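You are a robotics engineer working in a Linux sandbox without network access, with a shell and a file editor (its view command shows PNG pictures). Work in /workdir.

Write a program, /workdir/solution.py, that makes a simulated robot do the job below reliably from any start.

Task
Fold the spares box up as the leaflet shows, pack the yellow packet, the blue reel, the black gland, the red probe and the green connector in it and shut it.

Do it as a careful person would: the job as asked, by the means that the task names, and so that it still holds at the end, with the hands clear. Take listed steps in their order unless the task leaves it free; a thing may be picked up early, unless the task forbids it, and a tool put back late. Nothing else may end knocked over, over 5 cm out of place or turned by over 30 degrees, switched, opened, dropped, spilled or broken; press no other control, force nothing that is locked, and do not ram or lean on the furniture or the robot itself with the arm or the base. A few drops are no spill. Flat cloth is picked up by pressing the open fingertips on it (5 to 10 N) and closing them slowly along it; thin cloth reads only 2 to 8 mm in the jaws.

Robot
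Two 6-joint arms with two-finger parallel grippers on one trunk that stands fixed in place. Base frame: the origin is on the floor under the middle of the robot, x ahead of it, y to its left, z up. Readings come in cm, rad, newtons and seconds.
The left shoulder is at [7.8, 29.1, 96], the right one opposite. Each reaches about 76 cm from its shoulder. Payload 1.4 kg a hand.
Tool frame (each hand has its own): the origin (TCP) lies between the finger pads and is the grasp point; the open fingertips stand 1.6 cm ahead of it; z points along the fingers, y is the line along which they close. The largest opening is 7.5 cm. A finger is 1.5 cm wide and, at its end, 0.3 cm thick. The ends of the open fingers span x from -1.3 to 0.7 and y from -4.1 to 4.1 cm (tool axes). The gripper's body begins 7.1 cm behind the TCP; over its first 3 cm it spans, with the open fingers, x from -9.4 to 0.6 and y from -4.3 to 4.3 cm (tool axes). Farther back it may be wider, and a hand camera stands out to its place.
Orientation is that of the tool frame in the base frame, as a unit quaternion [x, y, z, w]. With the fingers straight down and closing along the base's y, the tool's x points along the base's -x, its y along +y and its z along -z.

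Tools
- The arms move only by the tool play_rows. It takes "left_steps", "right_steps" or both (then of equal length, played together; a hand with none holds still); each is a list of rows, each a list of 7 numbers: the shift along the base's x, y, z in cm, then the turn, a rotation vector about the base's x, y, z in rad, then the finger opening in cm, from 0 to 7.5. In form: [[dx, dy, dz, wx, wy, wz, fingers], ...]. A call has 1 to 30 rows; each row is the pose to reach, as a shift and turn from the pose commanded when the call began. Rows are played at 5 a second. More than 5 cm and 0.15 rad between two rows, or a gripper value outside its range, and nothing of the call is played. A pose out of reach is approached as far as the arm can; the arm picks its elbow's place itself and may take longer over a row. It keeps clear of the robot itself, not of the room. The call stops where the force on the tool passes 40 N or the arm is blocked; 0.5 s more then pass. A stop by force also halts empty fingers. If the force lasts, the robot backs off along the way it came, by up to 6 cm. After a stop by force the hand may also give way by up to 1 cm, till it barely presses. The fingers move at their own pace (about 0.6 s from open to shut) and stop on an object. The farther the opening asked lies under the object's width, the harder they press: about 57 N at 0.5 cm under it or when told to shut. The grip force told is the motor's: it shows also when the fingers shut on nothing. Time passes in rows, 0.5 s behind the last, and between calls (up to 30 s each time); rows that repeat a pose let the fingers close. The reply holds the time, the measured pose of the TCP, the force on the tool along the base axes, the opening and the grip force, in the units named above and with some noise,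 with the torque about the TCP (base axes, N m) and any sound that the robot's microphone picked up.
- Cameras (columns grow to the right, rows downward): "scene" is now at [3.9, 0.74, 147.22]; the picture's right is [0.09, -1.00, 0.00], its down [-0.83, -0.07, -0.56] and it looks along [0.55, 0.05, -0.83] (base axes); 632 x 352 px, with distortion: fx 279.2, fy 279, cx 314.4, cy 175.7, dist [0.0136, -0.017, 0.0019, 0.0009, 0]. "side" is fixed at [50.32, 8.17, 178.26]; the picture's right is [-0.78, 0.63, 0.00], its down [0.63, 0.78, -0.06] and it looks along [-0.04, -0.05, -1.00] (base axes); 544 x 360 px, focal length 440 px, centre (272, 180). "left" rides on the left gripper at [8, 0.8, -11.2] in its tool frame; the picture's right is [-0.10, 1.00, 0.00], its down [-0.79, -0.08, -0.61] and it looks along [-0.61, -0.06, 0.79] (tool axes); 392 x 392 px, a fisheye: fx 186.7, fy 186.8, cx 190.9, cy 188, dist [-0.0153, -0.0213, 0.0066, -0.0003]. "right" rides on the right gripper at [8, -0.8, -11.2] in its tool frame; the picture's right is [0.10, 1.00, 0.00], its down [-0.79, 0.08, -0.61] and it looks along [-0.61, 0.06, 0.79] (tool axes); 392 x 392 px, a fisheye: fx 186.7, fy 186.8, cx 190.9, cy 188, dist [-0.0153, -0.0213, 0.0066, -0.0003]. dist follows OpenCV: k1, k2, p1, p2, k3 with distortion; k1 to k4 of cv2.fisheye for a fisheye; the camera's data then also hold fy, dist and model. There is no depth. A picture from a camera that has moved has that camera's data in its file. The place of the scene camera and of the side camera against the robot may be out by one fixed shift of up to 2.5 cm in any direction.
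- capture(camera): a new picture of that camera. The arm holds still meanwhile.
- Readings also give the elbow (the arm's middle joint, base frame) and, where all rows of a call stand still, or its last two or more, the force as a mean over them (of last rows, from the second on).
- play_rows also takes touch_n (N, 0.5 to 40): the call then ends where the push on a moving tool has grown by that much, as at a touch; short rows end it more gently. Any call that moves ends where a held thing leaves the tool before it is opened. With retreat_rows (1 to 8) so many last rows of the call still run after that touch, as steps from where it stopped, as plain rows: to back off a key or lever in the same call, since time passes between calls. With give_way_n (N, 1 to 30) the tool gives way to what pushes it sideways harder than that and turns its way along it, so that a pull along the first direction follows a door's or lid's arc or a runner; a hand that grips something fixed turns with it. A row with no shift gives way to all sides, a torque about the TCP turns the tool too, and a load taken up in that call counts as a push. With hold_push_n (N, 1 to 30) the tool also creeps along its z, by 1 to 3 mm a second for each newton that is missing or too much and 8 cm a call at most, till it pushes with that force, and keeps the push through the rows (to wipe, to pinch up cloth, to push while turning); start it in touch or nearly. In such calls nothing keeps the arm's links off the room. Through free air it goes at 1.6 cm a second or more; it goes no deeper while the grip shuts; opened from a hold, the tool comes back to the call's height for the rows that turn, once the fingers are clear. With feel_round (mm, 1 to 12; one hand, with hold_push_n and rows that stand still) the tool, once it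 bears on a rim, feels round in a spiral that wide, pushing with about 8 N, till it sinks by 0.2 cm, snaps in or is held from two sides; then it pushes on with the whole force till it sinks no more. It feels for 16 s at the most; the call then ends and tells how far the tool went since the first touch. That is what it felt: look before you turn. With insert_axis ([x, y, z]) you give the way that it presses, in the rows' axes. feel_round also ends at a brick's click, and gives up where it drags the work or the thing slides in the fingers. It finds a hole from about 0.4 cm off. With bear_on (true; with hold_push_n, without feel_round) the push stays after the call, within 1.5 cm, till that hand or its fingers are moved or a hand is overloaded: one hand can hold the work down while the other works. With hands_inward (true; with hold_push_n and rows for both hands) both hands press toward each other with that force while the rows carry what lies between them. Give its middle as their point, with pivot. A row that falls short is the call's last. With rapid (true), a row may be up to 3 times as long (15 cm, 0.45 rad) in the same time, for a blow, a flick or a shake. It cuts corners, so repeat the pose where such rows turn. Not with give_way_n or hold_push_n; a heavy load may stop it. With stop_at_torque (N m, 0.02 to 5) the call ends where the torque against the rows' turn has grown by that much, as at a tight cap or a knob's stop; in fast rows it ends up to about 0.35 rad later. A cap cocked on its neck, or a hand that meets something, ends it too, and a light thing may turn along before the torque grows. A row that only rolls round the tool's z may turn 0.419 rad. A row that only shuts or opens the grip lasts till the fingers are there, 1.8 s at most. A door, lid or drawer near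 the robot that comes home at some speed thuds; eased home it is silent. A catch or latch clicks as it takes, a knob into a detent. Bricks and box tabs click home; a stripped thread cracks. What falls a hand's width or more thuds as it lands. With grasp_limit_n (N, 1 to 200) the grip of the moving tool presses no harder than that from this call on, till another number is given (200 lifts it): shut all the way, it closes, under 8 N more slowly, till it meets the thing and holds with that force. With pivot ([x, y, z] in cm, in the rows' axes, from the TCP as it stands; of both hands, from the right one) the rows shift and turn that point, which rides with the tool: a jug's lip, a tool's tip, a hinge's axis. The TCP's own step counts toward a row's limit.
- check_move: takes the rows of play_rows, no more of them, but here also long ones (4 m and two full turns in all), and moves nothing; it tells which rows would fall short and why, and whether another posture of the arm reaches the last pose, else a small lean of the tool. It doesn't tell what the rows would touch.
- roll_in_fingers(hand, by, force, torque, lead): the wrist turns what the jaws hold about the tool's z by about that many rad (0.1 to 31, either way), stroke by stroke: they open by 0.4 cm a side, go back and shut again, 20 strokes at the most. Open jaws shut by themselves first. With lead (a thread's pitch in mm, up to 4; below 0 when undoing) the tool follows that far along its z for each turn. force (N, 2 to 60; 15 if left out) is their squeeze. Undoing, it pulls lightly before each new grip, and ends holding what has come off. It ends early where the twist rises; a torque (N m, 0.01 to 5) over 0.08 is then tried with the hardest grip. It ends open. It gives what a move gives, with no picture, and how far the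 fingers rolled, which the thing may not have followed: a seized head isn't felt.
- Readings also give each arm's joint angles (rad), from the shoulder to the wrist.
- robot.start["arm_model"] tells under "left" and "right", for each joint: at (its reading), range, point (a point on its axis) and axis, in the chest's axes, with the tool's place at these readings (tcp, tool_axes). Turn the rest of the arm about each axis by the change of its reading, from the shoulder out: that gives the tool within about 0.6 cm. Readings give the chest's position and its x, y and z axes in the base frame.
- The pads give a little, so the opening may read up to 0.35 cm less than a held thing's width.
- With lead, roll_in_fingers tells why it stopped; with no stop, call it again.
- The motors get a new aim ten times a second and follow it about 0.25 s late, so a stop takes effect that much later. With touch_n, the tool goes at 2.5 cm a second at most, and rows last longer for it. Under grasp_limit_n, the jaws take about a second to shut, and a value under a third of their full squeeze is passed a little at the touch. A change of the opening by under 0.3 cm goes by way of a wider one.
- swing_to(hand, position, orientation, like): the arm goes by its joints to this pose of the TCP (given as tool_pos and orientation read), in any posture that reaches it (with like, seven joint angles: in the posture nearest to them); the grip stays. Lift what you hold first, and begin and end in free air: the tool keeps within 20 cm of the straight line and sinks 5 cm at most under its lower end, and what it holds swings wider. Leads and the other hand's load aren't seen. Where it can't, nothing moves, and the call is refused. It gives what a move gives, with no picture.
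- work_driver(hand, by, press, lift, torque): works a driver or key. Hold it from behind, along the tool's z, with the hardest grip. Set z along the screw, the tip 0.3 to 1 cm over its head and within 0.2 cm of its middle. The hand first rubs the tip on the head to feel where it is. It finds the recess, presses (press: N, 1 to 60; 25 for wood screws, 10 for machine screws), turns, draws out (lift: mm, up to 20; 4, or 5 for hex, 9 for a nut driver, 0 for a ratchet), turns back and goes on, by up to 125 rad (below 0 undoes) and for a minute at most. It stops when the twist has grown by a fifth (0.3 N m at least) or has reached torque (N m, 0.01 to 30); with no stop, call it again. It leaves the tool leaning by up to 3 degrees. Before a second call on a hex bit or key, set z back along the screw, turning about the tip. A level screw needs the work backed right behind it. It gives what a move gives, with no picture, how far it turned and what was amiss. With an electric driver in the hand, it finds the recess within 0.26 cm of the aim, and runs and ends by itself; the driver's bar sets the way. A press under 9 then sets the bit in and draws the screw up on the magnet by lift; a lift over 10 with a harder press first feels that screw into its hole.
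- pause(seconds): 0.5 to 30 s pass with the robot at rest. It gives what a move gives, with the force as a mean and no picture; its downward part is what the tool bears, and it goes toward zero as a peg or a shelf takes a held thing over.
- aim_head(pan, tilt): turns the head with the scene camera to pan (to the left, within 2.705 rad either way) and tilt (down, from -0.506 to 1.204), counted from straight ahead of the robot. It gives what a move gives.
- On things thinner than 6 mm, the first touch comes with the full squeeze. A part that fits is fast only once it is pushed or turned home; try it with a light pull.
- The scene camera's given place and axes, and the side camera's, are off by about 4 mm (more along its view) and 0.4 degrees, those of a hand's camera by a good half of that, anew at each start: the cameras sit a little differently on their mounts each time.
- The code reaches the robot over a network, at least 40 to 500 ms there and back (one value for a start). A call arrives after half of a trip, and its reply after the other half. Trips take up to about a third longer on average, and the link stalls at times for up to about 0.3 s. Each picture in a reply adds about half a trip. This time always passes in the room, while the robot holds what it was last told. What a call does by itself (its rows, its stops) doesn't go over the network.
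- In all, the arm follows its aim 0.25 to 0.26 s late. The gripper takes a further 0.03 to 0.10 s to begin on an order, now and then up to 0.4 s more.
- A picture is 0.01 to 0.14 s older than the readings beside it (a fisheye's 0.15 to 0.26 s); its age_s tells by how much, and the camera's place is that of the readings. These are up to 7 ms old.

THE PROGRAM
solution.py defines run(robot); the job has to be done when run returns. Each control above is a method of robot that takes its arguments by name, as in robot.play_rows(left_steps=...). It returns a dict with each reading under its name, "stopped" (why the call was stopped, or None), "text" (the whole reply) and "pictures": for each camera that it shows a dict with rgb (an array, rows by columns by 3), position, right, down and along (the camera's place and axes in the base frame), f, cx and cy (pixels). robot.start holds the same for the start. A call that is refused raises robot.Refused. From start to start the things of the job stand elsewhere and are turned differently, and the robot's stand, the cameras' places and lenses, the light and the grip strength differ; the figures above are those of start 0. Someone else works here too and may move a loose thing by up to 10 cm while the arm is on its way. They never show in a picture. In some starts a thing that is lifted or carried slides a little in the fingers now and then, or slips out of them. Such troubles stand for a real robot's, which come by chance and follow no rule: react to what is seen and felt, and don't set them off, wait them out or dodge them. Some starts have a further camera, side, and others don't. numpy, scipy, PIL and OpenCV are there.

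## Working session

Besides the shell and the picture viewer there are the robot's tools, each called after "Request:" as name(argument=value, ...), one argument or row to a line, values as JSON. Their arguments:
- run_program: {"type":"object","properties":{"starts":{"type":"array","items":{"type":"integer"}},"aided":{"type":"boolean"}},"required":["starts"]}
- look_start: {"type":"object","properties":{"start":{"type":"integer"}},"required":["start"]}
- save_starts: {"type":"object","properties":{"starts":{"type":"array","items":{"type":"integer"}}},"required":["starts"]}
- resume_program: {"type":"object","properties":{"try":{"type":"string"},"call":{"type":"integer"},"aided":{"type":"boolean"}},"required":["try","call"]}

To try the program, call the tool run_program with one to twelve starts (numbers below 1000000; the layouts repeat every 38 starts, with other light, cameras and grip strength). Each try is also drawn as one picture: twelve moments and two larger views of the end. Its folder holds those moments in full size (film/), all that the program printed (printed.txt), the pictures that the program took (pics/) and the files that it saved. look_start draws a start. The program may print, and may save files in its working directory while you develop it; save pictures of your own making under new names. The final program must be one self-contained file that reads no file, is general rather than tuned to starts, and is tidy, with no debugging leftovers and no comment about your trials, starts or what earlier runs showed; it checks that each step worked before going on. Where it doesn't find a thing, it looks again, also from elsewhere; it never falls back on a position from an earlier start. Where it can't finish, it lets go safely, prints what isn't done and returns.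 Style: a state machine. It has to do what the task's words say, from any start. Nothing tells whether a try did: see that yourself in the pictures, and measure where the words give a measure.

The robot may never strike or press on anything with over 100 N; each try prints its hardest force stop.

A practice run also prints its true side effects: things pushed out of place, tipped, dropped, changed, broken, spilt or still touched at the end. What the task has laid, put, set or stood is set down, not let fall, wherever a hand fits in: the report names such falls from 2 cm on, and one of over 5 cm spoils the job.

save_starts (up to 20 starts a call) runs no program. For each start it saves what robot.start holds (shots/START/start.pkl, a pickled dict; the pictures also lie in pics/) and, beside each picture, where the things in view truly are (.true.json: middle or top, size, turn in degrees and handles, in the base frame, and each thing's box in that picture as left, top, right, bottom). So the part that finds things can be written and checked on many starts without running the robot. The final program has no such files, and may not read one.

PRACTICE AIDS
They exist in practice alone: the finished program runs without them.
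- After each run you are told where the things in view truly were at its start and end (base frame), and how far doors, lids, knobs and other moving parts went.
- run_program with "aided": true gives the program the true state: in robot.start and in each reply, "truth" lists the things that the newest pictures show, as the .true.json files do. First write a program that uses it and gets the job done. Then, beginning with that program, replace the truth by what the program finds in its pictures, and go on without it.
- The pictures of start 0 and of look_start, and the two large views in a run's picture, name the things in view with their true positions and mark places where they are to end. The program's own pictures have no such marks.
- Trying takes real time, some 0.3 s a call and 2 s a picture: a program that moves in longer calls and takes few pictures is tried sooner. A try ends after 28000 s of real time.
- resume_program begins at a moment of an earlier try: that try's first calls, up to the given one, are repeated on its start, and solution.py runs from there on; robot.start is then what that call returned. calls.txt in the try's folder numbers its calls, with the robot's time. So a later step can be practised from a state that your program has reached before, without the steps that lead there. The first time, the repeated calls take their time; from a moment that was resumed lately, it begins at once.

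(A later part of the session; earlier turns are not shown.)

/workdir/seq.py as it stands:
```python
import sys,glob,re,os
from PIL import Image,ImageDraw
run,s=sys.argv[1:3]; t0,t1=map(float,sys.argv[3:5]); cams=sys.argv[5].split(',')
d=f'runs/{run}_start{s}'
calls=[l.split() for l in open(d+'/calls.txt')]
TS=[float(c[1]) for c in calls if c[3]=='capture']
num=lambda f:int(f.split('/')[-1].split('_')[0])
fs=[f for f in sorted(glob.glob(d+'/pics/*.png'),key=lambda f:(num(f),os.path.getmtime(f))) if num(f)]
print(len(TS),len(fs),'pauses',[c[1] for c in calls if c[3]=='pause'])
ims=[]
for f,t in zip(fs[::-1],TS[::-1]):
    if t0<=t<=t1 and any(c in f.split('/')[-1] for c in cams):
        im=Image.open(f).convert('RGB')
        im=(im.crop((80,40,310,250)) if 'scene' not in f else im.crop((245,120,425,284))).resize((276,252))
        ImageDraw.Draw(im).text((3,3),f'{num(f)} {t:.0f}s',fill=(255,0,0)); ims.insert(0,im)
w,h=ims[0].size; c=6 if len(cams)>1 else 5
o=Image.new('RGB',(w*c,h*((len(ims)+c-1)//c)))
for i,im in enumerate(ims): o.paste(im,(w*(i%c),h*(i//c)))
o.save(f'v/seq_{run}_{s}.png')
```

```bash
cd /workdir && cat src/devjob.py; cat x7.py; cat pr.sh; cat q34.py
```

```text
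"dev harness: truth overrides + logging"
import sys,os,time,pickle,traceback,zlib; sys.path.insert(0,'/workdir/src')
import final
from final import *
np.set_printoptions(precision=1,suppress=True,linewidth=200)
TN={h:'spares box '+h.replace('wing','lid wing').replace('flap','lid flap') for h in HINGES}
AB={h:''.join(w[0] for w in h.split()).upper() for h in HINGES}; AB['flap']='FL'; AB['lid']='LID'
KNOWN=set(pickle.load(open('/workdir/shots/0/start.pkl','rb')))|{'truth'}
START=int(os.getcwd().split('start')[-1].split('_')[0]) if 'start' in os.getcwd() else 33
class D: T={}; fresh=set(); G=np.eye(4); log=[]; job=None; cache=False; n=0
def P(*a,**k): print(*a,**k,flush=True)
_take=Rig.take
def take(s,r):
    D.n+=1
    for t in r.get('truth',[]): D.T[t['name']]=t; D.fresh.add(t['name'])
    odd=[k+': '+str(v)[:150] for k,v in r.items() if k not in KNOWN and 'mean' not in k and 'allow a turn' not in k and 'stop' not in k and k!='taken']
    if odd: P('   !',D.n,str(odd).split('can: ')[-1].replace('the arm would meet','meets').replace('(1 is at the shoulder)','')[:110])
    if r['stopped']: P('   STOP',D.n,r['stopped'][11:80],r['left_force'],r['right_force'])
    return _take(s,r)
Rig.take=take
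_move=Rig.move
def move(s,paths,*a,**k):
    err=None; D.moving=True
    try: return _move(s,paths,*a,**k)
    finally:
        fr=sys._getframe(1); names=[]
        while fr and len(names)<5: names.append(fr.f_code.co_name); fr=fr.f_back
        R=s.readings
        with open('trace.pkl','ab') as f: pickle.dump(dict(n=D.n,t=R['clock'],who=names,box=D.job.bench.box and D.job.bench.box.pose,k=k,text=R['text'][:0],stop=R['stopped'],
          arms={x.name:dict(goal=(paths[x][-1].pose,paths[x][-1].gap,paths[x][-1].push,paths[x][-1].at) if x in paths else None,pose=x.pose(paths[x][-1].push if x in paths else np.zeros(3)),cmd=x.command,read=x.reading(),gap=x.gap,ff=x.read('finger_force'),force=x.read('force'),q=x.read('joint angles')) for x in s.arms}),f)
Rig.move=move
def truebox():
    b=D.T['spares box']; yaw=b['yaw']; c=vec(*b['centre']); e=[]
    for n,y in (('lid flap',25.57),('lid',12.27),('inner wall',-12.93)):
        t=D.T.get('spares box '+n)
        if t and t['name'] in D.fresh:
            d=turn(Z,-yaw)@(vec(*t['pivot'])-c)
            if abs(d[1]-y)<.3: e.append((-d[0]/y,y*y))
    if e: yaw+=np.clip(np.degrees(sum(a*w for a,w in e)/(60+sum(w for a,w in e))),-.5,.5)
    return D.G@table_pose(c[0],c[1],yaw)
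def trueangles():
    A={h:D.T[TN[h]]['now'] for h in HINGES if TN[h] in D.T}
    for n,k,L in (('lid','back wall',5.12),('wall top','front wall',5.13)):
        if TN[k] not in D.fresh and TN[n] in D.fresh and 'spares box' in D.fresh:
            b=D.T['spares box']; d=turn(Z,-b['yaw'])@(vec(*D.T[TN[n]]['pivot'])-vec(*b['centre'])); A[k]=D.T.setdefault(TN[k],{'name':TN[k]})['now']=bearing((abs(d[1])-7.15,d[2]))
    return A
def angstr(names=HINGES):
    A=trueangles(); b=D.T.get('spares box')
    return ' '.join('%s=%.0f%s'%(AB[h],A[h],'' if TN[h] in D.fresh else '?') for h in names if h in A and abs(A[h])>1.5)+(' @%.1f,%.1f,%.0f t%s'%(*b['centre'][:2],b['yaw']%360,b['tilt']) if b else '')
def trueplace(part):
    t=D.T[part.name]; return D.G@table_pose(*t['centre'][:2],t['yaw']+90*(t['size'][0]<t['size'][1]))
_init=View.__init__
def init(s,p,arm): _init(s,p,arm); s.raw=p
View.__init__=init
def packv(v): return dict(pic={k:x for k,x in v.raw.items() if k!='rgb'},png=cv2.imencode('.png',v.raw['rgb'])[1],pose=v.pose,arm=v.arm and v.arm.name,tools=[a.pose() for a in D.job.rig.arms])
def log(kind,views,**k):
    with open('log.pkl','ab') as f: pickle.dump(dict(kind=kind,n=D.n,views=[packv(v) for v in views],T=dict(D.T),fresh=set(D.fresh),G=D.G,**k),f)
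def snap(tag,names=HINGES,cams=(None,)):
    D.fresh=set(); rig=D.job.rig
    views=[rig.view(c) for c in cams]
    log('snap',views,tag=tag,true=(truebox(),trueangles()))
    P('    ',tag,angstr(names),'gap %.2f f%.0f'%(D.job.hands.front_arm.gap,D.job.hands.front_arm.read('finger_force')),rig.left.read('force'),rig.right.read('force'))
_cal=Bench.calibrate
def calibrate(s,ov):
    f='/workdir/cal/new_%d.pkl'%START
    if os.path.exists(f) and D.cache:
        c=Calibration(s.rig,s.box); c.first_guess,e=pickle.load(open(f,'rb')); c.first_guess=Box(c.first_guess); c.misfits(e); s.box=c.box; ok=True
    else:
        ok=_cal(s,ov); c=D.cal
        P('cal',ok,list(Counter(o.view.arm and o.view.arm.name for o in c.outlines).values()),'rms %.2f'%np.mean([np.sqrt(np.mean(m**2)) for m in c.misfits(c.errors)[:-2]]),[m.round(1) for m in c.misfits(c.errors)[-2:]])
        if ok: pickle.dump((c.first_guess.pose,c.errors),open(f,'wb'))
    if 'spares box' in D.T:
        D.G=np.eye(4); D.G=s.box.pose@inverse(D.B0)
    P('table front %.1f left %.1f leaflet %.1f G'%(s.front_edge,s.left_edge,s.leaflet),(s.box.pose[:2,3]-D.B0[:2,3]) if 'spares box' in D.T else '','t=%.0f'%s.rig.readings['clock']); return ok
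Bench.calibrate=calibrate
_ci=Calibration.__init__
def ci(s,*a): _ci(s,*a); D.cal=s
Calibration.__init__=ci
_fb=Bench.find_blank
def fb(s):
    v=_fb(s)
    if 'spares box' in D.T: D.G=np.eye(4); D.B0=truebox()
    return v
Bench.find_blank=fb
_watch=Bench.watch
def watch(s,*a): D.fresh=set(); D.views=_watch(s,*a); return D.views
Bench.watch=watch
_measure=final.measure
def measure(views,box,hoped):
    new,share=_measure(views,box,hoped); msg=''
    if 'spares box' in D.T:
        A=trueangles(); T=truebox(); e=difference(T,new.pose); log('look',views,before=(box.pose,box.angles),hoped=hoped,true=(T,A),got=(new.pose,new.angles))
        names=[h for h in HINGES if h in hoped or abs(A.get(h,0)-new.angles[h])>9 and TN[h] in D.fresh]
        msg=' '.join('%s=%.0f/%.0f%s'%(AB[h],new.angles[h],A.get(h,0),'' if TN[h] in D.fresh else '?') for h in names)
        if norm(e[:3])>.45 or abs(e[5])>.025: msg+=' POSE %.1f %.1f %.1f'%(e[0],e[1],np.degrees(e[5]))
        if D.T['spares box']['tilt']>2: msg+=' TILT %d'%D.T['spares box']['tilt']
    else:
        log('look',views,before=(box.pose,box.angles),hoped=hoped,got=(new.pose,new.angles)); msg=' '.join('%s=%.0f'%(AB[h],new.angles[h]) for h in hoped)
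    P('  look %.0fs'%D.job.rig.readings['clock'],msg,'@%.1f,%.1f,%.0f'%(*new.pose[:2,3],bearing(new.pose[:,0])%360),'share %.2f'%share*int(share<.6))
    return new,share
final.measure=measure
def parterr(s,p):
    if p.name not in D.fresh: return ''
    e=inverse(trueplace(p))@s.places[p]; a=0 if p.round else (bearing(e[:,0])+90)%180-90
    return ' ERR %s %.1f %.1f %.0f'%(p.name[:3],*e[:2,3],a) if norm(e[:2,3])>.8 or abs(a)>12 else ''
_spot=Bench.spot
def spot(s,v,p,*a):
    r=_spot(s,v,p,*a); D.worth=r[0]; D.seen.append('%s%.2f'%(p.name[:3],r[0]))
    if v is not D.lastview: D.lastview=v; log('spot',[v],part=p.name,around=a[0],box=(s.box.pose,s.box.angles))
    return r
Bench.spot=spot; D.lastview=None; D.seen=[]
_fp=Bench.find_parts
def find_parts(s,parts):
    D.fresh=set(); D.seen=[]; first=not s.places
    try: _fp(s,parts)
    finally: P('  parts',*(D.seen if first or len(D.seen)>len(parts) else ()),*('%.0f,%.0f'%tuple(s.places[p][:2,3])+parterr(s,p) for p in parts if p in s.places))
Bench.find_parts=find_parts
_loc=Bench.locate
def locate(s,part,arm):
    D.fresh=set(); old=s.places[part]; r=_loc(s,part,arm); b=inverse(s.box.pose)@s.places[part]; moved=norm(old[:3,3]-s.places[part][:3,3])
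    if D.worth<.65 or moved>1.2 or parterr(s,part) or norm(b[:2,3])<8: P('  locate %.2f moved %.1f box(%.1f %.1f %.0f)'%(D.worth,moved,*b[:2,3],bearing(b[:,0])),parterr(s,part))
    return r
Bench.locate=locate
def traced(cls,name):
    f=getattr(cls,name)
    def g(s,*a,**k):
        P(name,*[x.name if hasattr(x,'name') else np.round(x,1) if isinstance(x,(float,np.floating)) else '' if isinstance(x,(Way,np.ndarray,cKDTree)) else x for x in a]); r=f(s,*a,**k)
        if isinstance(r,(bool,np.bool_)) and not r: P('   ->',r)
        return r
    setattr(cls,name,g)
for n in 'press_lid straddle_front drag pinch_up pinch_over push_over fold_ear roll_front lock_front press_wall_top lift_lid raise_lid lower_lid tuck_flap pick put draw_closer'.split(): traced(Hands,n)
traced(Job,'recover'); traced(Job,'set_aside')
_choose=Arm.choose
def choose(s,plan,options,enough=1.5,**k):
    o,m=_choose(s,plan,options,enough,**k)
    if not k and (m<1 or len(o)>2): P('   <%s %s %.1f>'%(s.name,tuple(np.round(x,1).item() if not isinstance(x,str) else x for x in o),m))
    return o,m
Arm.choose=choose
def main(robot,cls=Job):
    t=time.time()
    for x in robot.start.get('truth',[]): D.T[x['name']]=x
    try: D.job=cls(robot); D.job.run()
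    except Stuck as e: P('STUCK',e)
    except Exception: P(traceback.format_exc())
    P('FINAL',D.job.step.name,D.job.trouble,angstr())
    P('END sim %.0f real %.0f cpu %.0f'%(D.job.rig.readings['clock'],time.time()-t,time.process_time()),'\n'*3000)
D.cache=True
def sides(s): return State.WINGS
Job.sides=sides
def wings(s):
    hands=s.hands; names=('left wing','right wing')[::int(hands.sense)]
    if any(s.start_crease(hands.lid_arm,*c) for c in zip(names,('square','lid'),(28,28))): return State.WINGS
    for name in names[::-1]:
        if s.angles[name]<93 and s.may(f'folding {name}',3):
            s.bring('lid')
            with s.bench.working(wished(name)):
                D.wing=name; hands.pinch_over(hands.lid_arm,name); D.wing=None
            return State.WINGS
    return State.DONE
Job.wings=wings; D.wing=None
_pause=Rig.pause
def pause(s,t):
    if D.wing:
        a=D.job.hands.lid_arm; B=inverse(D.job.bench.box.pose)@a.pose(-14*Z)
        snap('peak gap %.2f f%.0f tips %s %s'%(a.gap,a.read('finger_force'),apply(B,TIP+Y*a.gap/2),apply(B,TIP-Y*a.gap/2)),(D.wing,'lid'))
    return _pause(s,t)
Rig.pause=pause
#!/bin/bash
# pr.sh RUN START [from-pattern]
grep -h . /workdir/runs/$1_start$2/printed.txt | grep -v "'taken: '\]" | sed -n "/${3:-.}/,\$p" | sed "s/ | fit.*//; s/ t0//" | cut -c1-${W:-170}
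from tr import *
import glob
first=True
for d in sorted(glob.glob('runs/06[6-8]_start*')):
    run,s=d[5:8],int(d.split('start')[1])
    try: T=load(run,s)
    except Exception: continue
    R=[r for r in T if 'roll_front' in r['who'] and 'travel' not in r['who']]
    if first and R: print(R[0].keys()); first=False
    out=[]
    for r in R[1:6]:
        B=inverse(r['box']); sense=-np.sign(r['box'][0,0]); a=r['arms']['left' if sense>0 else 'right']
        o,i=(apply(B@a['pose'],TIP+k*Y*sense*a['gap']/2) for k in (1,-1))
        out.append('o(%.1f %.1f) i(%.1f %.1f) g%.1f'%(*o[1:],*i[1:],a['gap'])+(' S' if r['stop'] else ''))
    if out: print(run,s,' | '.join(out[:3]))
```

```bash
cd /workdir && python3 q34.py 2>&1 | tail -45; sed -n 385,470p runs/077_start218/calls.txt | cut -c1-100 | sed 's/ s play_rows//' | tr '\n' ';'; python3 seq.py 077 218 730 900 scene,left,right
```

```text
dict_keys(['n', 't', 'who', 'box', 'k', 'text', 'stop', 'arms'])
066 31 o(-7.4 2.2) i(-3.4 3.5) g4.2 | o(-7.9 1.0) i(-4.2 1.5) g3.7 | o(-7.3 1.2) i(-4.7 1.2) g2.5
066 32 o(-4.8 4.8) i(-1.0 6.4) g4.1 | o(-4.3 4.5) i(-0.7 5.4) g3.6 | o(-4.2 4.5) i(-0.7 5.4) g3.6
066 35 o(-7.2 2.4) i(-3.4 3.6) g3.9 | o(-7.4 1.3) i(-3.7 1.9) g3.8 | o(-7.0 1.5) i(-4.4 1.4) g2.7
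066 37 o(-7.4 2.3) i(-3.4 3.5) g4.1 | o(-7.3 1.7) i(-3.6 2.2) g3.7 | o(-7.1 1.6) i(-4.5 1.5) g2.6
066 44 o(-7.3 2.3) i(-3.4 3.5) g4.2 | o(-7.6 1.3) i(-3.8 1.8) g3.8 | o(-7.3 1.4) i(-4.4 1.4) g2.9
066 50 o(-7.3 2.2) i(-3.4 3.5) g4.1 | o(-7.6 1.3) i(-3.9 1.8) g3.8 | o(-7.3 1.5) i(-4.4 1.5) g2.9
066 58 o(-7.2 2.5) i(-3.2 3.8) g4.2 | o(-7.3 1.6) i(-3.6 2.1) g3.8 | o(-7.1 1.6) i(-4.6 1.6) g2.5
066 74 o(-7.2 2.5) i(-3.5 3.7) g3.9 | o(-7.3 1.9) i(-3.7 2.8) g3.8 | o(-7.7 1.5) i(-4.0 2.0) g3.7
067 32 o(-7.1 2.4) i(-3.4 3.6) g3.9 | o(-7.4 1.5) i(-3.7 2.1) g3.7 | o(-7.1 1.6) i(-4.5 1.6) g2.5
067 50 o(-7.2 2.1) i(-3.3 3.3) g4.1 | o(-7.4 1.2) i(-3.8 1.7) g3.7 | o(-7.1 1.3) i(-4.6 1.3) g2.5
067 52 o(-7.4 2.3) i(-3.4 3.5) g4.1 | o(-7.5 1.5) i(-3.8 2.1) g3.7 | o(-7.3 1.6) i(-4.7 1.5) g2.6
067 54 o(-6.6 5.6) i(-3.1 7.7) g4.1 S | o(-7.2 3.7) i(-3.5 4.9) g3.9 | o(-8.0 1.1) i(-4.0 1.6) g4.0
067 65 o(-7.2 2.5) i(-3.2 3.8) g4.1 | o(-7.4 1.3) i(-3.6 1.9) g3.8 | o(-7.0 1.4) i(-4.4 1.4) g2.5
067 66 o(-7.1 2.6) i(-3.2 3.9) g4.1 | o(-7.3 1.4) i(-3.5 2.0) g3.8 | o(-7.1 1.5) i(-4.5 1.5) g2.6
067 67 o(-7.0 4.8) i(-3.1 6.1) g4.1 | o(-7.1 4.7) i(-3.4 5.3) g3.7 | o(-7.0 4.7) i(-3.3 5.3) g3.7
067 68 o(-7.1 2.5) i(-3.2 3.8) g4.1 | o(-7.4 1.6) i(-3.6 2.2) g3.8 | o(-7.4 1.7) i(-4.5 1.7) g2.9
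067 71 o(-7.2 2.7) i(-3.3 4.0) g4.2 | o(-7.4 1.5) i(-3.6 2.0) g3.8 | o(-7.1 1.6) i(-4.6 1.6) g2.5
067 77 o(-7.3 2.3) i(-3.4 3.6) g4.1 | o(-7.5 1.4) i(-3.7 1.9) g3.8 | o(-7.2 1.5) i(-4.7 1.5) g2.5
068 104 o(-7.2 4.0) i(-3.2 6.9) g4.9 | o(-7.2 2.4) i(-3.3 3.7) g4.1 | o(-7.3 1.5) i(-3.6 2.0) g3.7
068 105 o(-7.2 4.1) i(-3.3 7.0) g4.8 | o(-7.2 2.3) i(-3.3 3.5) g4.1 | o(-7.5 1.4) i(-3.7 1.9) g3.8
068 76 o(-7.2 3.9) i(-3.3 6.8) g4.8 | o(-7.1 2.5) i(-3.2 3.8) g4.1 | o(-7.3 1.5) i(-3.6 2.0) g3.7
068 78 o(-7.3 4.0) i(-3.4 6.8) g4.9 | o(-7.2 2.3) i(-3.5 3.5) g4.0 | o(-7.4 1.3) i(-3.7 1.9) g3.7
068 79 o(-7.2 4.2) i(-3.2 7.1) g4.9 | o(-7.1 2.5) i(-3.2 3.8) g4.2 | o(-7.4 1.6) i(-3.7 2.1) g3.7
068 80 o(-7.2 4.0) i(-3.3 6.9) g4.9 | o(-7.2 2.6) i(-3.2 3.8) g4.1 | o(-7.4 1.7) i(-3.7 2.3) g3.7
068 84 o(-7.4 3.8) i(-3.5 6.7) g4.9 | o(-7.3 2.4) i(-3.4 3.6) g4.1 | o(-7.5 1.3) i(-3.7 1.9) g3.8
068 85 o(-7.4 4.0) i(-3.4 6.8) g4.9 | o(-7.3 2.2) i(-3.3 3.5) g4.2 | o(-7.5 1.3) i(-3.8 1.9) g3.8
068 92 o(-7.1 4.3) i(-3.2 7.2) g4.9 | o(-7.2 2.4) i(-3.3 3.6) g4.1 | o(-7.4 1.6) i(-3.7 2.1) g3.7
068 97 o(-7.1 4.2) i(-3.2 7.1) g4.9 | o(-7.3 2.5) i(-3.3 3.7) g4.1 | o(-7.3 1.6) i(-3.6 2.1) g3.8
385 780.0;386 786.3;387 791.3;388 793.0;389 798.5;390 799.6;391 801.1;392 802.6;393 804.7;394 809.4;395 809.6 s capture;396 809.9 s capture;397 810.2 s capture;398 814.3;399 815.9;400 817.0;401 823.3;402 828.8;403 831.9;404 833.8;405 835.1;406 837.2;407 839.1;408 840.5;409 841.4;410 842.3;411 843.8;412 845.9;413 850.9;414 851.1 s capture;415 851.4 s capture;416 851.7 s capture;417 855.9;418 857.4;419 858.5;420 864.7;421 870.2;422 873.3;423 875.4;424 876.7;425 878.8;426 880.7;427 881.6;428 882.5;429 883.4;430 884.9;431 887.0;432 892.1;433 892.3 s capture;434 892.6 s capture;435 892.9 s capture;436 896.9;437 900.3;438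 901.4;439 903.9;440 906.6;441 908.1;442 909.7;443 911.2;444 913.1;445 916.4;446 916.6 s capture;447 916.9 s capture;448 917.2 s capture;449 920.5;450 922.0;451 923.1;452 929.2;453 934.7;454 937.9;455 939.8;456 941.2;457 943.4;458 945.3;459 946.2;460 947.1;461 948.0;462 949.5;463 951.4;464 956.1;465 956.4 s capture;466 956.7 s capture;467 957.0 s capture;468 961.3;469 962.8;470 963.9;111 111 pauses ['583.9', '627.1']
```

View /workdir/v/seq_077_218.png

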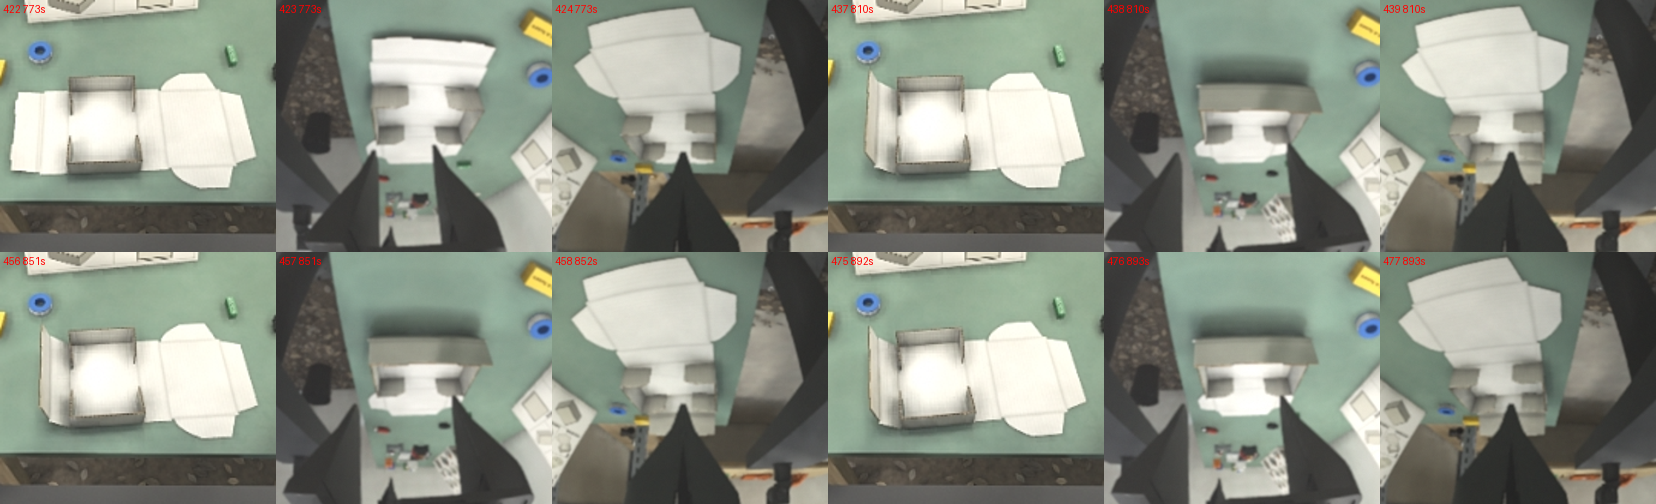

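```bash
cd /workdir && cat p/3_box.py | head -90; cat rsim.py; W=200 ./pr.sh 067 67 roll_front | head -30; W=200 ./pr.sh 066 32 roll_front | head -30;  W=200 ./pr.sh 068 105 roll_front | head -40
```

```text
# ------------------------------------------------------------------ the box

@dataclass(frozen=True)
class Panel:
    """A part of the blank as it lies flat: the middle of its hinge, the way it extends and its outline."""
    name: str
    parent: str
    hinge: tuple
    out: tuple
    length: float
    outline: tuple


def panels():
    def across(name, parent, start, length, *half):
        outline = half + tuple((-x, y) for x, y in reversed(half))
        return Panel(name, parent, (0, start, CARD / 2), (0, np.sign(start), 0), length, outline)

    def beside(name, parent, hinge, out, length, *outline):
        return Panel(f'{side} {name}', parent, (sx * hinge[0], hinge[1], CARD / 2), (sx * out[0], out[1], 0), length,
                     tuple((sx * x, y) for x, y in outline))

    yield across('base', None, -7.15, 0, (9.15, -7.15), (9.15, 7.15))
    yield across('front wall', 'base', -7.15, 5.13, (9.2, -12.28), (9.2, -7.15))
    yield across('wall top', 'front wall', -12.28, 5.57, (8.85, -12.93), (8.85, -12.28))
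    yield across('inner wall', 'wall top', -12.93, 4.92, (3.3, -17.85), (3.6, -18.15), (6.6, -18.15), (6.9, -17.85),
                 (8.55, -17.85), (8.85, -12.93))
    yield across('back wall', 'base', 7.15, 5.12, (9.2, 7.15), (9.2, 12.27))
    yield across('lid', 'back wall', 12.27, 13.3, (8.68, 12.27), (8.68, 25.57))
    yield across('flap', 'lid', 25.57, 4.33, (8.15, 25.57), (7, 29.9))
    for side, sx in (('left', -1), ('right', 1)):
        yield beside('side', 'base', (9.15, 0), (1, 0), 5.1, (9.15, -6.83), (14.25, -6.83), (14.25, 6.83), (9.15, 6.83))
        for end, sy in (('front', -1), ('back', 1)):
            yield beside(f'{end} ear', f'{side} side', (11.8, 6.83 * sy), (0, sy), 5.92, (9.6, 6.83 * sy),
                         (14.05, 6.83 * sy), (14.05, 10.95 * sy), (13.1, 12.75 * sy), (9.6, 12.75 * sy))
        yield beside('wing', 'lid', (8.68, 20.5), (1, 0), 4.27, (8.68, 13.15), (9.7, 13.35), (10.5, 13.9), (11.5, 15.1),
                     (12.95, 17.7), (12.95, 23.3), (8.68, 24.85))


PANELS = {panel.name: panel for panel in panels()}
HINGES = list(PANELS)[1:]


@dataclass
class Edges:
    """Points on the panels' outlines, each with the directions along the edge, out of the panel and off its face."""
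    panel: np.ndarray
    point: np.ndarray
    along: np.ndarray
    outward: np.ndarray
    normal: np.ndarray
    cut: np.ndarray     # a free edge, not a hinge

    def __getitem__(self, which):
        return Edges(*(values[which] for values in vars(self).values()))


def flat_edges(spacing):
    rows = []
    for number, panel in enumerate(PANELS.values()):
        corners = np.array([(x, y, CARD / 2) for x, y in panel.outline])
        sense = np.sign(np.cross(corners, np.roll(corners, -1, 0))[:, 2].sum())
        for start, end in zip(corners, np.roll(corners, -1, 0)):
            count, along = int(norm(end - start) / spacing), unit(end - start)
            outward = sense * np.cross(along, Z)
            for share in (np.arange(count) + 0.5) / max(count, 1):
                point = start + (end - start) * share
                beyond = tuple(point[:2] + 0.1 * outward[:2])
                cut = all(cv2.pointPolygonTest(np.float32(other.outline), beyond, False) < 0 for other in PANELS.values())
                rows.append((number, point, along, outward, Z, cut))
    return Edges(*map(np.array, zip(*rows)))


EDGES, FEW_EDGES = flat_edges(0.55), flat_edges(0.8)


def millimetres(points):
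    """The cells of SHAPES that points of the flat blank fall in."""
    return np.clip((np.asarray(points)[..., :2] + (15.55, 21.05)) * 10, 0, (309, 519)).astype(np.int32)


SHAPES = np.array([cv2.fillPoly(np.zeros((520, 310), np.uint8), [millimetres(panel.outline)], 1)
                   for panel in PANELS.values()])
FACE_PANELS, *FACE_CELLS = np.nonzero(SHAPES[:, ::12, ::12])
FACE_POINTS = np.c_[1.2 * np.transpose(FACE_CELLS[::-1]) - (15.5, 21), np.zeros(len(FACE_PANELS))]


class Box:
import numpy as np
s_=lambda a:np.sin(np.radians(a)); c_=lambda a:np.cos(np.radians(a))
def arc(lst): return [(-7.15-r*c_(f),.14+r*s_(f),35,g,1.5*s_(f),-1.5*c_(f)) for f,r,g in lst]
TAIL=[(-3.45,5.4,33,4.5,3.5,6),(-3.45,4.5,26,4.3,3,7),(-3.55,3.55,17,3.95,1.5,7)]
OLD=arc(((45,8.2,0),(60,8,1.5),(75,8,2.5),(90,8,3.5)))+[(-5.5,7.8,35,4.4,2,.5),(-4.6,7.2,35,4.9,2.5,2.5),(-3.5,6.4,35,4.8,3.5,4.5)]+TAIL
def sim(W,N=300,fr=(.5,2.5),seed=0):
    r=np.random.default_rng(seed); U=lambda a,b:r.uniform(a,b,N)
    k=U(.2,.36); k2=k*U(.8,1.1); mu=U(.55,.8); K=np.array([U(2,3.2),U(3.5,5)]); band=np.array([U(*fr),U(*fr)]); bias=band*r.uniform(-1,1,(2,N)); off=r.normal(0,.12,(2,N))
    a=np.full(N,30.); b=U(10,18); pa=a.copy(); pb=b/.57+12; H=np.array([[-7.15],[.14]]); kc=100
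    p=np.array(W[0][:2])[:,None]+off+np.zeros((2,N)); ft=np.zeros((2,N)); log=[]; top=np.zeros(N); lost=np.zeros(N,bool)
    cr=lambda u,v:u[0]*v[1]-u[1]*v[0]
    for A,B in zip(W,W[1:]):
        A,B=np.array(A,float),np.array(B,float); n=int(300+500*np.linalg.norm((B-A)[:2]))
        for i in range(n):
            w=A+(B-A)*i/n; g=w[:2,None]+off; ff=np.array([[w[4]],[-w[5]]])
            d1=np.array([-c_(a),s_(a)]); n1=np.array([s_(a),c_(a)]); J=H+5.35*d1; d2=np.array([-c_(a+b),s_(a+b)]); n2=np.array([s_(a+b),c_(a+b)])
            q=p-(w[3]+.3)*np.array([[c_(w[2])],[s_(w[2])]])
            r2=((p-J)*d2).sum(0); pen2=((p-J)*n2).sum(0)+.3; r1=((q-H)*d1).sum(0); pen1=((q-H)*n1).sum(0)+.3
            N2=kc*np.where((pen2>0)&(r2<5.3),pen2,0); N1=kc*np.where((pen1>0)&(r1<5.4)&(pen1<.5),pen1,0)
            lost|=(r2>5.3)|((pen1>.5)&(r1<5.4))
            ft=np.array([np.clip(ft[0],-mu*N1,mu*N1),np.clip(ft[1],-mu*N2,mu*N2)])
            F1=n1*N1+d1*ft[0]; F2=n2*N2+d2*ft[1]
            stop=np.maximum(0,a-92)*5
            Mb=-cr(p-J,F2)-k2*(b-.57*(pb-12)); Ma=-cr(p-H,F2)-cr(q-H,F1)-k*(a-.57*(pa-12))-stop
            da=Ma*.004; db=Mb*.02
            f=K*(g-p)+ff+bias-F1-F2; dp=np.sign(f)*np.maximum(0,abs(f)-band)*.003
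            vel=lambda x,o,d:np.radians(d)*np.array([(x-o)[1],-(x-o)[0]])
            ft=ft+kc*np.array([((dp-vel(q,H,da))*d1).sum(0),((dp-vel(p,H,da)-vel(p,J,db))*d2).sum(0)])
            p=p+dp; a=a+da; b=b+db; pa=np.maximum(pa,a); pb=np.maximum(pb,b); top=np.maximum(top,stop)
        log.append('a%.0f/%.0f b%.0f r%.1f st%.0f/%.0f'%(np.percentile(a,5),np.median(a),np.median(b),np.median(r2),np.median(stop),np.percentile(stop,95)))
    print('\n'.join('   '+str(tuple(np.round(w,1).tolist()))+' '+l for w,l in list(zip(W[1:],log))[2:])); print(' lost',lost.mean(),'top',np.percentile(top,(50,95)).round(0))
if __name__=='__main__':
    sim(OLD)
    sim(arc(((45,8.6,0),(60,8.6,1.5),(75,8.7,2.5),(90,8.7,3.5)))+[(-5.4,8.4,35,5,1.7,.7),(-4.3,7.6,35,5.4,2,2.5),(-3.5,6.4,35,4.8,2.8,4.5)]+TAIL)
roll_front
     rolled [ 4.  -5.1  5.3] FW=92 WT=64 IW=9 LS=86 RS=88 LFE=94? RFE=123 @40.0,0.3,183 gap 4.11 f0 [-8.0, 8.0, 29.9] [0.2, -0.5, 20.1]
   STOP 401 row 5 (left hand): the force on the tool passed its limit at 40 N (th [-0.6, 0.5, 3.6] [-0.9, -0.1, 0.8]
     down -5 17.5 [ 4.9 -6.5  0.3] FW=89 WT=96 IW=63 LS=91 RS=90 LFE=94? RFE=90 @40.4,-0.1,182 gap 3.74 f3 [1.9, -5.2, 6.6] [-0.8, 0.0, 21.6]
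lock_front
     squeezed [ 4.6 -6.4  0.6] FW=90 WT=70 IW=110 LS=90 RS=90 LFE=94? RFE=90 @40.4,-0.1,182 gap 0.85 f51 [0.3, -2.4, 2.1] [-0.3, 0.6, 22.2]
     relaxed 0.05 [ 4.7 -6.4  0.5] FW=90 WT=69 IW=109 LS=90 RS=90 LFE=94? RFE=90 @40.4,-0.1,182 gap 1.02 f8 [0.1, -1.4, 1.1] [-0.9, -0.2, 22.8]
     eased [ 4.8 -6.5  0.2] FW=90 WT=78 IW=102 LS=90 RS=90 LFE=94? RFE=90 @40.4,-0.1,182 gap 0.92 f5 [1.5, -1.5, 6.0] [-1.4, 0.6, 22.1]
   ! 414 ['heard: click, click']
     squeezed [ 4.3 -6.4  0.7] FW=90 WT=80 IW=100 LS=90 RS=90 LFE=94? RFE=90 @40.4,-0.1,182 gap 0.85 f51 [0.3, -1.4, 1.7] [-0.4, -0.2, 22.3]
     relaxed 0.12 [ 4.2 -6.4  0.6] FW=90 WT=81 IW=100 LS=90 RS=90 LFE=94? RFE=90 @40.4,-0.1,182 gap 0.94 f4 [1.2, -0.8, 0.5] [-0.4, 0.4, 22.2]
     eased [ 4.5 -6.5  0.2] FW=90 WT=81 IW=100 LS=90 RS=90 LFE=94? RFE=90 @40.4,-0.1,182 gap 0.94 f4 [1.2, -2.0, 7.6] [-1.0, 0.6, 22.1]
     let go [ 7.7 -7.4  8. ] FW=90 WT=81 IW=98 LS=90 RS=90 LFE=94? RFE=90 @40.4,-0.1,182 gap 6.52 f0 [1.1, -0.8, -0.4] [-0.7, -0.1, 22.7]
  look 947s FW=88/90 WT=90/81 IW=96/98 @40.5,0.3,182 
pinch_up right left wing 0 0
   <right (1, 0, 0) 4.2>
  look 991s WT=90/81 LW=6/6 @40.5,0.2,182 
pinch_up right left wing 5.5 1
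   <right (1, 0, 0) 4.2>
  look 1033s WT=90/81 LW=6/7 @40.5,0.2,182 
pinch_up right left wing 6.4 2
   <right (1, 0, 0) 4.2>
  look 1076s WT=90/81 LW=22/23 @39.9,0.2,181 
pinch_up right right wing 0 0
   <right (1, -20, -1.5) 1.3>
  look 1104s WT=90/81 RW=16/18 @39.9,0.2,181 
pinch_up right right wing 16.4 1
   <right (-1, 20, 0) 2.0>
  look 1142s WT=90/81 RW=28/33 @40.0,0.2,181 
pinch_up right right wing 27.7 2
roll_front
     rolled [ 3.4 -3.   5.4] FW=119 WT=36 IW=3 LS=48 RS=49 LFE=97? RFE=158 @40.3,0.1,182 gap 4.11 f0 [-3.1, 0.4, 15.9] [-1.0, 0.6, 21.4]
   STOP 374 row 6 (left hand): the arm was blocked (hand on something outside); t [0.6, 0.2, 3.2] [-0.6, -0.2, 0.4]
     down 4 17.5 [ 3.3 -3.7  2.2] FW=126 WT=90 IW=6 LS=37 RS=37 LFE=97? RFE=169 @40.8,-0.6,182 gap 3.78 f4 [1.3, 0.0, 16.5] [-1.2, 0.9, 22.1]
   STOP 378 row 5 (left hand): the held thing left the tool; the commanded pose i [0.8, -2.0, 1.2] [0.4, 0.8, 0.1]
lock_front
     squeezed [ 2.6 -6.1  4.1] FW=92 WT=162 IW=-20 LS=53 RS=53 LFE=97? RFE=164 @41.0,-0.5,182 gap 0.75 f36 [-4.6, 2.0, 18.9] [-1.6, 0.0, 23.2]
     relaxed 0.05 [ 2.5 -6.   3.7] FW=90 WT=162 IW=-18 LS=53 RS=53 LFE=97? RFE=163 @41.0,-0.5,182 gap 1.06 f25 [-3.9, 3.0, 17.0] [-1.0, -0.8, 21.8]
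     eased [ 2.7 -6.1  3.6] FW=90 WT=162 IW=-18 LS=53 RS=53 LFE=97? RFE=163 @41.0,-0.5,182 gap 1.06 f26 [-3.8, 2.5, 25.3] [-0.7, 0.4, 22.0]
   STOP 388 row 2 (left hand): the force on the tool passed its limit at 40 N (th [0.4, -0.2, -0.4] [-2.1, -0.6, 0.2]
     squeezed [ 2.9 -5.9  2.8] FW=86 WT=162 IW=-13 LS=54 RS=54 LFE=97? RFE=161 @41.1,-0.6,181 gap 1.59 f57 [0.1, 2.0, 7.3] [-1.1, -0.3, 23.3]
     let go [ 7.4 -7.3  9. ] FW=85 WT=152 IW=-3 LS=54 RS=54 LFE=97? RFE=161 @41.1,-0.6,181 gap 6.53 f0 [-0.1, 0.2, 0.1] [-1.1, 0.9, 22.9]
  look 1059s FW=88/85 WT=72/152 IW=78/-3 RS=86/54 RFE=96/161 POSE 0.5 0.2 -1.0 @41.3,0.0,180 
roll_front
     rolled [ 6.3 -6.5  1.3] FW=85 WT=152 IW=-2 LS=54 RS=54 LFE=162? RFE=162 @41.1,-0.6,181 gap 3.96 f1 [-0.8, -0.3, 1.3] [-0.2, 1.3, 20.1]
     down 0 8 [ 6.3 -6.5  1.3] FW=85 WT=152 IW=-2 LS=54 RS=54 LFE=162? RFE=162 @41.1,-0.6,181 gap 3.96 f1 [-0.8, -0.3, 1.3] [-0.2, 1.3, 20.1]
lock_front
     squeezed [ 5.3 -5.8  1.5] FW=83 WT=161 IW=-10 LS=54 RS=54 LFE=162? RFE=159 @41.2,-0.7,181 gap 2.33 f48 [-2.1, 4.1, 6.4] [0.4, 0.4, 19.2]
     let go [ 6.9 -6.9  8.9] FW=82 WT=155 IW=-3 LS=54 RS=54 LFE=162? RFE=160 @41.2,-0.8,181 gap 6.48 f0 [0.6, 0.2, -0.8] [-0.1, 0.2, 19.8]
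  look 1123s FW=88/82 WT=74/155 IW=72/-3 RFE=96/160 POSE 0.6 0.3 -1.3 @41.5,-0.1,179 share 0.58
roll_front
     rolled [ 6.4 -6.5  1.4] FW=83 WT=153 IW=-3 LS=54 RS=54 LFE=160? RFE=161 @41.2,-0.8,181 gap 3.97 f0 [-0.4, 0.2, 0.0] [0.3, 0.0, 20.7]
     down 0 8 [ 6.4 -6.5  1.4] FW=83 WT=153 IW=-3 LS=54 RS=54 LFE=160? RFE=161 @41.2,-0.8,181 gap 3.97 f0 [-0.4, 0.2, 0.0] [0.3, 0.0, 20.7]
lock_front
     squeezed [ 5.4 -5.8  1.6] FW=82 WT=161 IW=-9 LS=54 RS=54 LFE=160? RFE=159 @41.4,-0.9,179 gap 2.22 f50 [-2.0, 3.7, 6.4] [-0.2, 0.3, 20.6]
     let go [ 6.8 -6.8  8.9] FW=82 WT=155 IW=-3 LS=54 RS=54 LFE=160? RFE=159 @41.4,-0.9,179 gap 6.50 f0 [0.3, -0.5, -2.4] [-0.5, -0.3, 21.2]
  look 1187s FW=88/82 WT=74/155 IW=72/-3 RFE=96/160 POSE 0.5 0.2 -1.0 @41.6,-0.2,178 share 0.59
drag 
  look 1221s WT=74/155 IW=72/-3 RFE=96/160 POSE 0.9 0.2 -2.1 @40.6,-0.0,177 share 0.51
roll_front
roll_front
     upright [ 3.6 -7.2  4.1] [ 3.6 -5.2  5.5] FW=91 WT=59 IW=8 LS=87 RS=86 LFE=94? RFE=96 @40.7,0.5,183 gap 4.85 f2 [-0.3, 4.3, 7.1] [0.1, -0.4, 19.4]
     rolled [ 4.1 -5.3  2.8] FW=90 WT=96 IW=24 LS=90 RS=90 LFE=94? RFE=92 @40.7,0.5,183 gap 4.14 f1 [1.6, -1.2, 3.6] [-1.1, -0.3, 21.5]
     down 0 8 [ 4.4 -5.8  1.5] FW=90 WT=98 IW=46 LS=90 RS=90 LFE=94? RFE=92 @40.7,0.5,183 gap 3.83 f1 [-0.2, -0.8, 3.8] [0.1, 0.5, 20.4]
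lock_front
     squeezed [ 4.2 -6.8  1.6] FW=90 WT=66 IW=114 LS=90 RS=90 LFE=94? RFE=90 @40.8,0.5,183 gap 0.85 f46 [-0.5, -0.1, 4.6] [-0.4, 0.1, 20.5]
     relaxed 0.05 [ 4.1 -6.7  1.6] FW=90 WT=69 IW=109 LS=88 RS=89 LFE=94? RFE=90 @40.8,0.5,183 gap 1.02 f10 [-0.6, 0.4, 4.5] [-0.2, -0.6, 19.5]
     eased [ 4.2 -6.8  1.4] FW=90 WT=70 IW=109 LS=88 RS=89 LFE=94? RFE=90 @40.8,0.5,183 gap 1.01 f9 [-1.8, 0.1, 11.9] [0.1, -0.1, 20.6]
     squeezed [ 3.8 -6.7  1.5] FW=90 WT=66 IW=114 LS=88 RS=89 LFE=94? RFE=90 @40.8,0.5,183 gap 0.83 f51 [-0.2, -1.1, 3.6] [-1.1, -0.4, 20.5]
     relaxed 0.12 [ 3.8 -6.7  1.5] FW=90 WT=70 IW=108 LS=88 RS=89 LFE=94? RFE=90 @40.8,0.5,183 gap 1.04 f7 [-1.0, -0.1, 4.7] [-1.4, -0.6, 20.0]
     eased [ 3.9 -6.7  1.3] FW=90 WT=70 IW=108 LS=88 RS=89 LFE=94? RFE=90 @40.8,0.5,183 gap 1.03 f7 [0.4, 0.2, 10.6] [0.0, 0.4, 20.3]
     squeezed [ 3.7 -6.7  1.7] FW=90 WT=66 IW=114 LS=88 RS=89 LFE=94? RFE=90 @40.8,0.5,183 gap 0.83 f51 [-1.1, -0.4, 5.0] [-0.2, -0.3, 20.7]
     relaxed 0.02 [ 3.7 -6.7  1.6] FW=90 WT=69 IW=109 LS=88 RS=89 LFE=94? RFE=90 @40.8,0.5,183 gap 1.00 f10 [-0.3, 1.6, 5.0] [-0.6, 0.0, 20.7]
     eased [ 3.8 -6.7  1.5] FW=90 WT=69 IW=109 LS=88 RS=89 LFE=94? RFE=90 @40.8,0.5,183 gap 0.99 f9 [0.0, -0.2, 10.1] [0.1, 0.7, 20.2]
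     squeezed [ 4.3 -6.8  1.5] FW=90 WT=66 IW=114 LS=88 RS=89 LFE=94? RFE=90 @40.8,0.4,183 gap 0.84 f46 [-0.8, 0.3, 3.6] [0.3, 0.1, 21.2]
     relaxed 0.08 [ 4.  -6.7  1.4] FW=90 WT=70 IW=108 LS=88 RS=89 LFE=94? RFE=90 @40.8,0.4,183 gap 1.02 f7 [-2.1, 0.1, 4.5] [-0.2, -0.2, 21.2]
     eased [ 4.2 -6.7  1.3] FW=90 WT=70 IW=108 LS=88 RS=89 LFE=94? RFE=90 @40.8,0.4,183 gap 1.01 f6 [-0.7, 0.3, 10.2] [-0.8, -1.0, 20.3]
     let go [ 7.1 -6.9  8.6] FW=52 WT=52 IW=64 LS=87 RS=89 LFE=94? RFE=90 @40.8,0.4,183 gap 6.48 f0 [0.8, -2.2, -1.8] [-0.5, -1.1, 21.8]
  look 828s FW=52/52 WT=54/52 IW=62/64 @40.3,0.3,183 
roll_front
     upright [ 4.7 -8.1  2.3] [ 4.7 -6.1  3.8] FW=68 WT=51 IW=64 LS=89 RS=89 LFE=88? RFE=90 @40.8,0.4,183 gap 4.98 f1 [-1.1, 3.0, 1.9] [-0.1, 1.5, 21.3]
     rolled [ 4.7 -5.9  3.8] FW=79 WT=32 IW=87 LS=92 RS=89 LFE=88? RFE=90 @40.8,0.4,183 gap 4.23 f5 [-4.3, 6.8, 17.6] [-1.6, 0.0, 22.2]
     down -5 17.5 [ 4.8 -5.8  3. ] FW=90 WT=20 IW=104 LS=92 RS=89 LFE=88? RFE=90 @40.9,0.4,183 gap 3.93 f11 [-2.6, -3.3, 19.8] [-0.4, -0.7, 22.2]
lock_front
     squeezed [ 4.3 -6.9  2.6] FW=90 WT=59 IW=120 LS=90 RS=89 LFE=88? RFE=90 @40.9,0.4,183 gap 0.83 f39 [-3.8, 1.5, 12.7] [-1.0, -0.4, 21.8]
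     relaxed 0.05 [ 4.  -6.9  1.8] FW=90 WT=68 IW=112 LS=88 RS=89 LFE=88? RFE=90 @40.9,0.4,183 gap 0.91 f6 [-2.0, -0.1, 6.5] [-1.4, -0.5, 20.7]
     eased [ 4.1 -6.9  1.3] FW=90 WT=71 IW=109 LS=88 RS=89 LFE=88? RFE=90 @40.9,0.4,183 gap 0.91 f6 [0.0, 0.3, 9.3] [-0.4, -1.1, 22.5]
     squeezed [ 4.2 -6.9  1.6] FW=90 WT=63 IW=117 LS=88 RS=89 LFE=88? RFE=90 @40.9,0.4,183 gap 0.82 f44 [-0.3, -0.4, 5.2] [-0.4, -0.2, 21.2]
     relaxed 0.12 [ 4.  -6.8  1.4] FW=90 WT=67 IW=112 LS=88 RS=89 LFE=88? RFE=90 @40.9,0.4,183 gap 0.93 f2 [-0.9, 1.1, 3.3] [0.3, -0.9, 22.3]
     eased [ 4.4 -6.9  0.5] FW=90 WT=70 IW=110 LS=88 RS=89 LFE=88? RFE=90 @40.9,0.4,183 gap 0.93 f3 [0.7, -1.5, 4.0] [0.0, -0.1, 22.1]
     squeezed [ 4.3 -6.9  1.4] FW=90 WT=62 IW=118 LS=88 RS=89 LFE=88? RFE=90 @40.9,0.4,183 gap 0.85 f43 [-1.4, -0.4, 3.5] [-0.9, -1.1, 21.5]
     relaxed 0.02 [ 4.1 -6.7  1.3] FW=90 WT=69 IW=111 LS=88 RS=89 LFE=88? RFE=90 @40.9,0.4,183 gap 1.27 f1 [-0.4, -0.8, 1.5] [-0.2, -0.2, 21.8]
     eased [ 4.2 -6.8  1.1] FW=90 WT=69 IW=111 LS=88 RS=89 LFE=88? RFE=90 @40.9,0.4,183 gap 0.91 f7 [0.3, 0.1, 11.4] [-0.3, 0.2, 21.3]
     squeezed [ 4.4 -6.9  1.2] FW=90 WT=62 IW=117 LS=88 RS=88 LFE=88? RFE=90 @41.0,0.4,182 gap 0.86 f51 [-0.3, -1.2, 2.8] [-0.2, 0.2, 21.1]
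     relaxed 0.08 [ 4.2 -6.8  1.1] FW=90 WT=67 IW=113 LS=88 RS=88 LFE=88? RFE=90 @41.0,0.4,182 gap 0.94 f3 [-0.2, -0.1, 0.7] [-0.3, 0.4, 21.8]
     eased [ 4.4 -6.9  0.6] FW=90 WT=69 IW=111 LS=88 RS=88 LFE=88? RFE=90 @41.0,0.4,182 gap 0.94 f3 [0.7, -0.2, 4.9] [-0.9, 0.3, 22.6]
     let go [ 7.1 -7.   8.7] FW=52 WT=42 IW=71 LS=87 RS=88 LFE=88? RFE=90 @41.0,0.4,182 gap 6.52 f0 [0.1, -0.2, -0.5] [-0.3, -0.1, 21.3]
  look 925s FW=50/52 WT=54/42 IW=60/71 @40.4,0.2,182 
roll_front
     upright [ 4.8 -8.1  2.3] [ 4.7 -6.1  3.8] FW=71 WT=43 IW=72 LS=87 RS=88 LFE=88? RFE=90 @41.0,0.4,182 gap 5.03 f1 [0.4, 2.1, 1.2] [-0.8, 0.1, 20.9]
```

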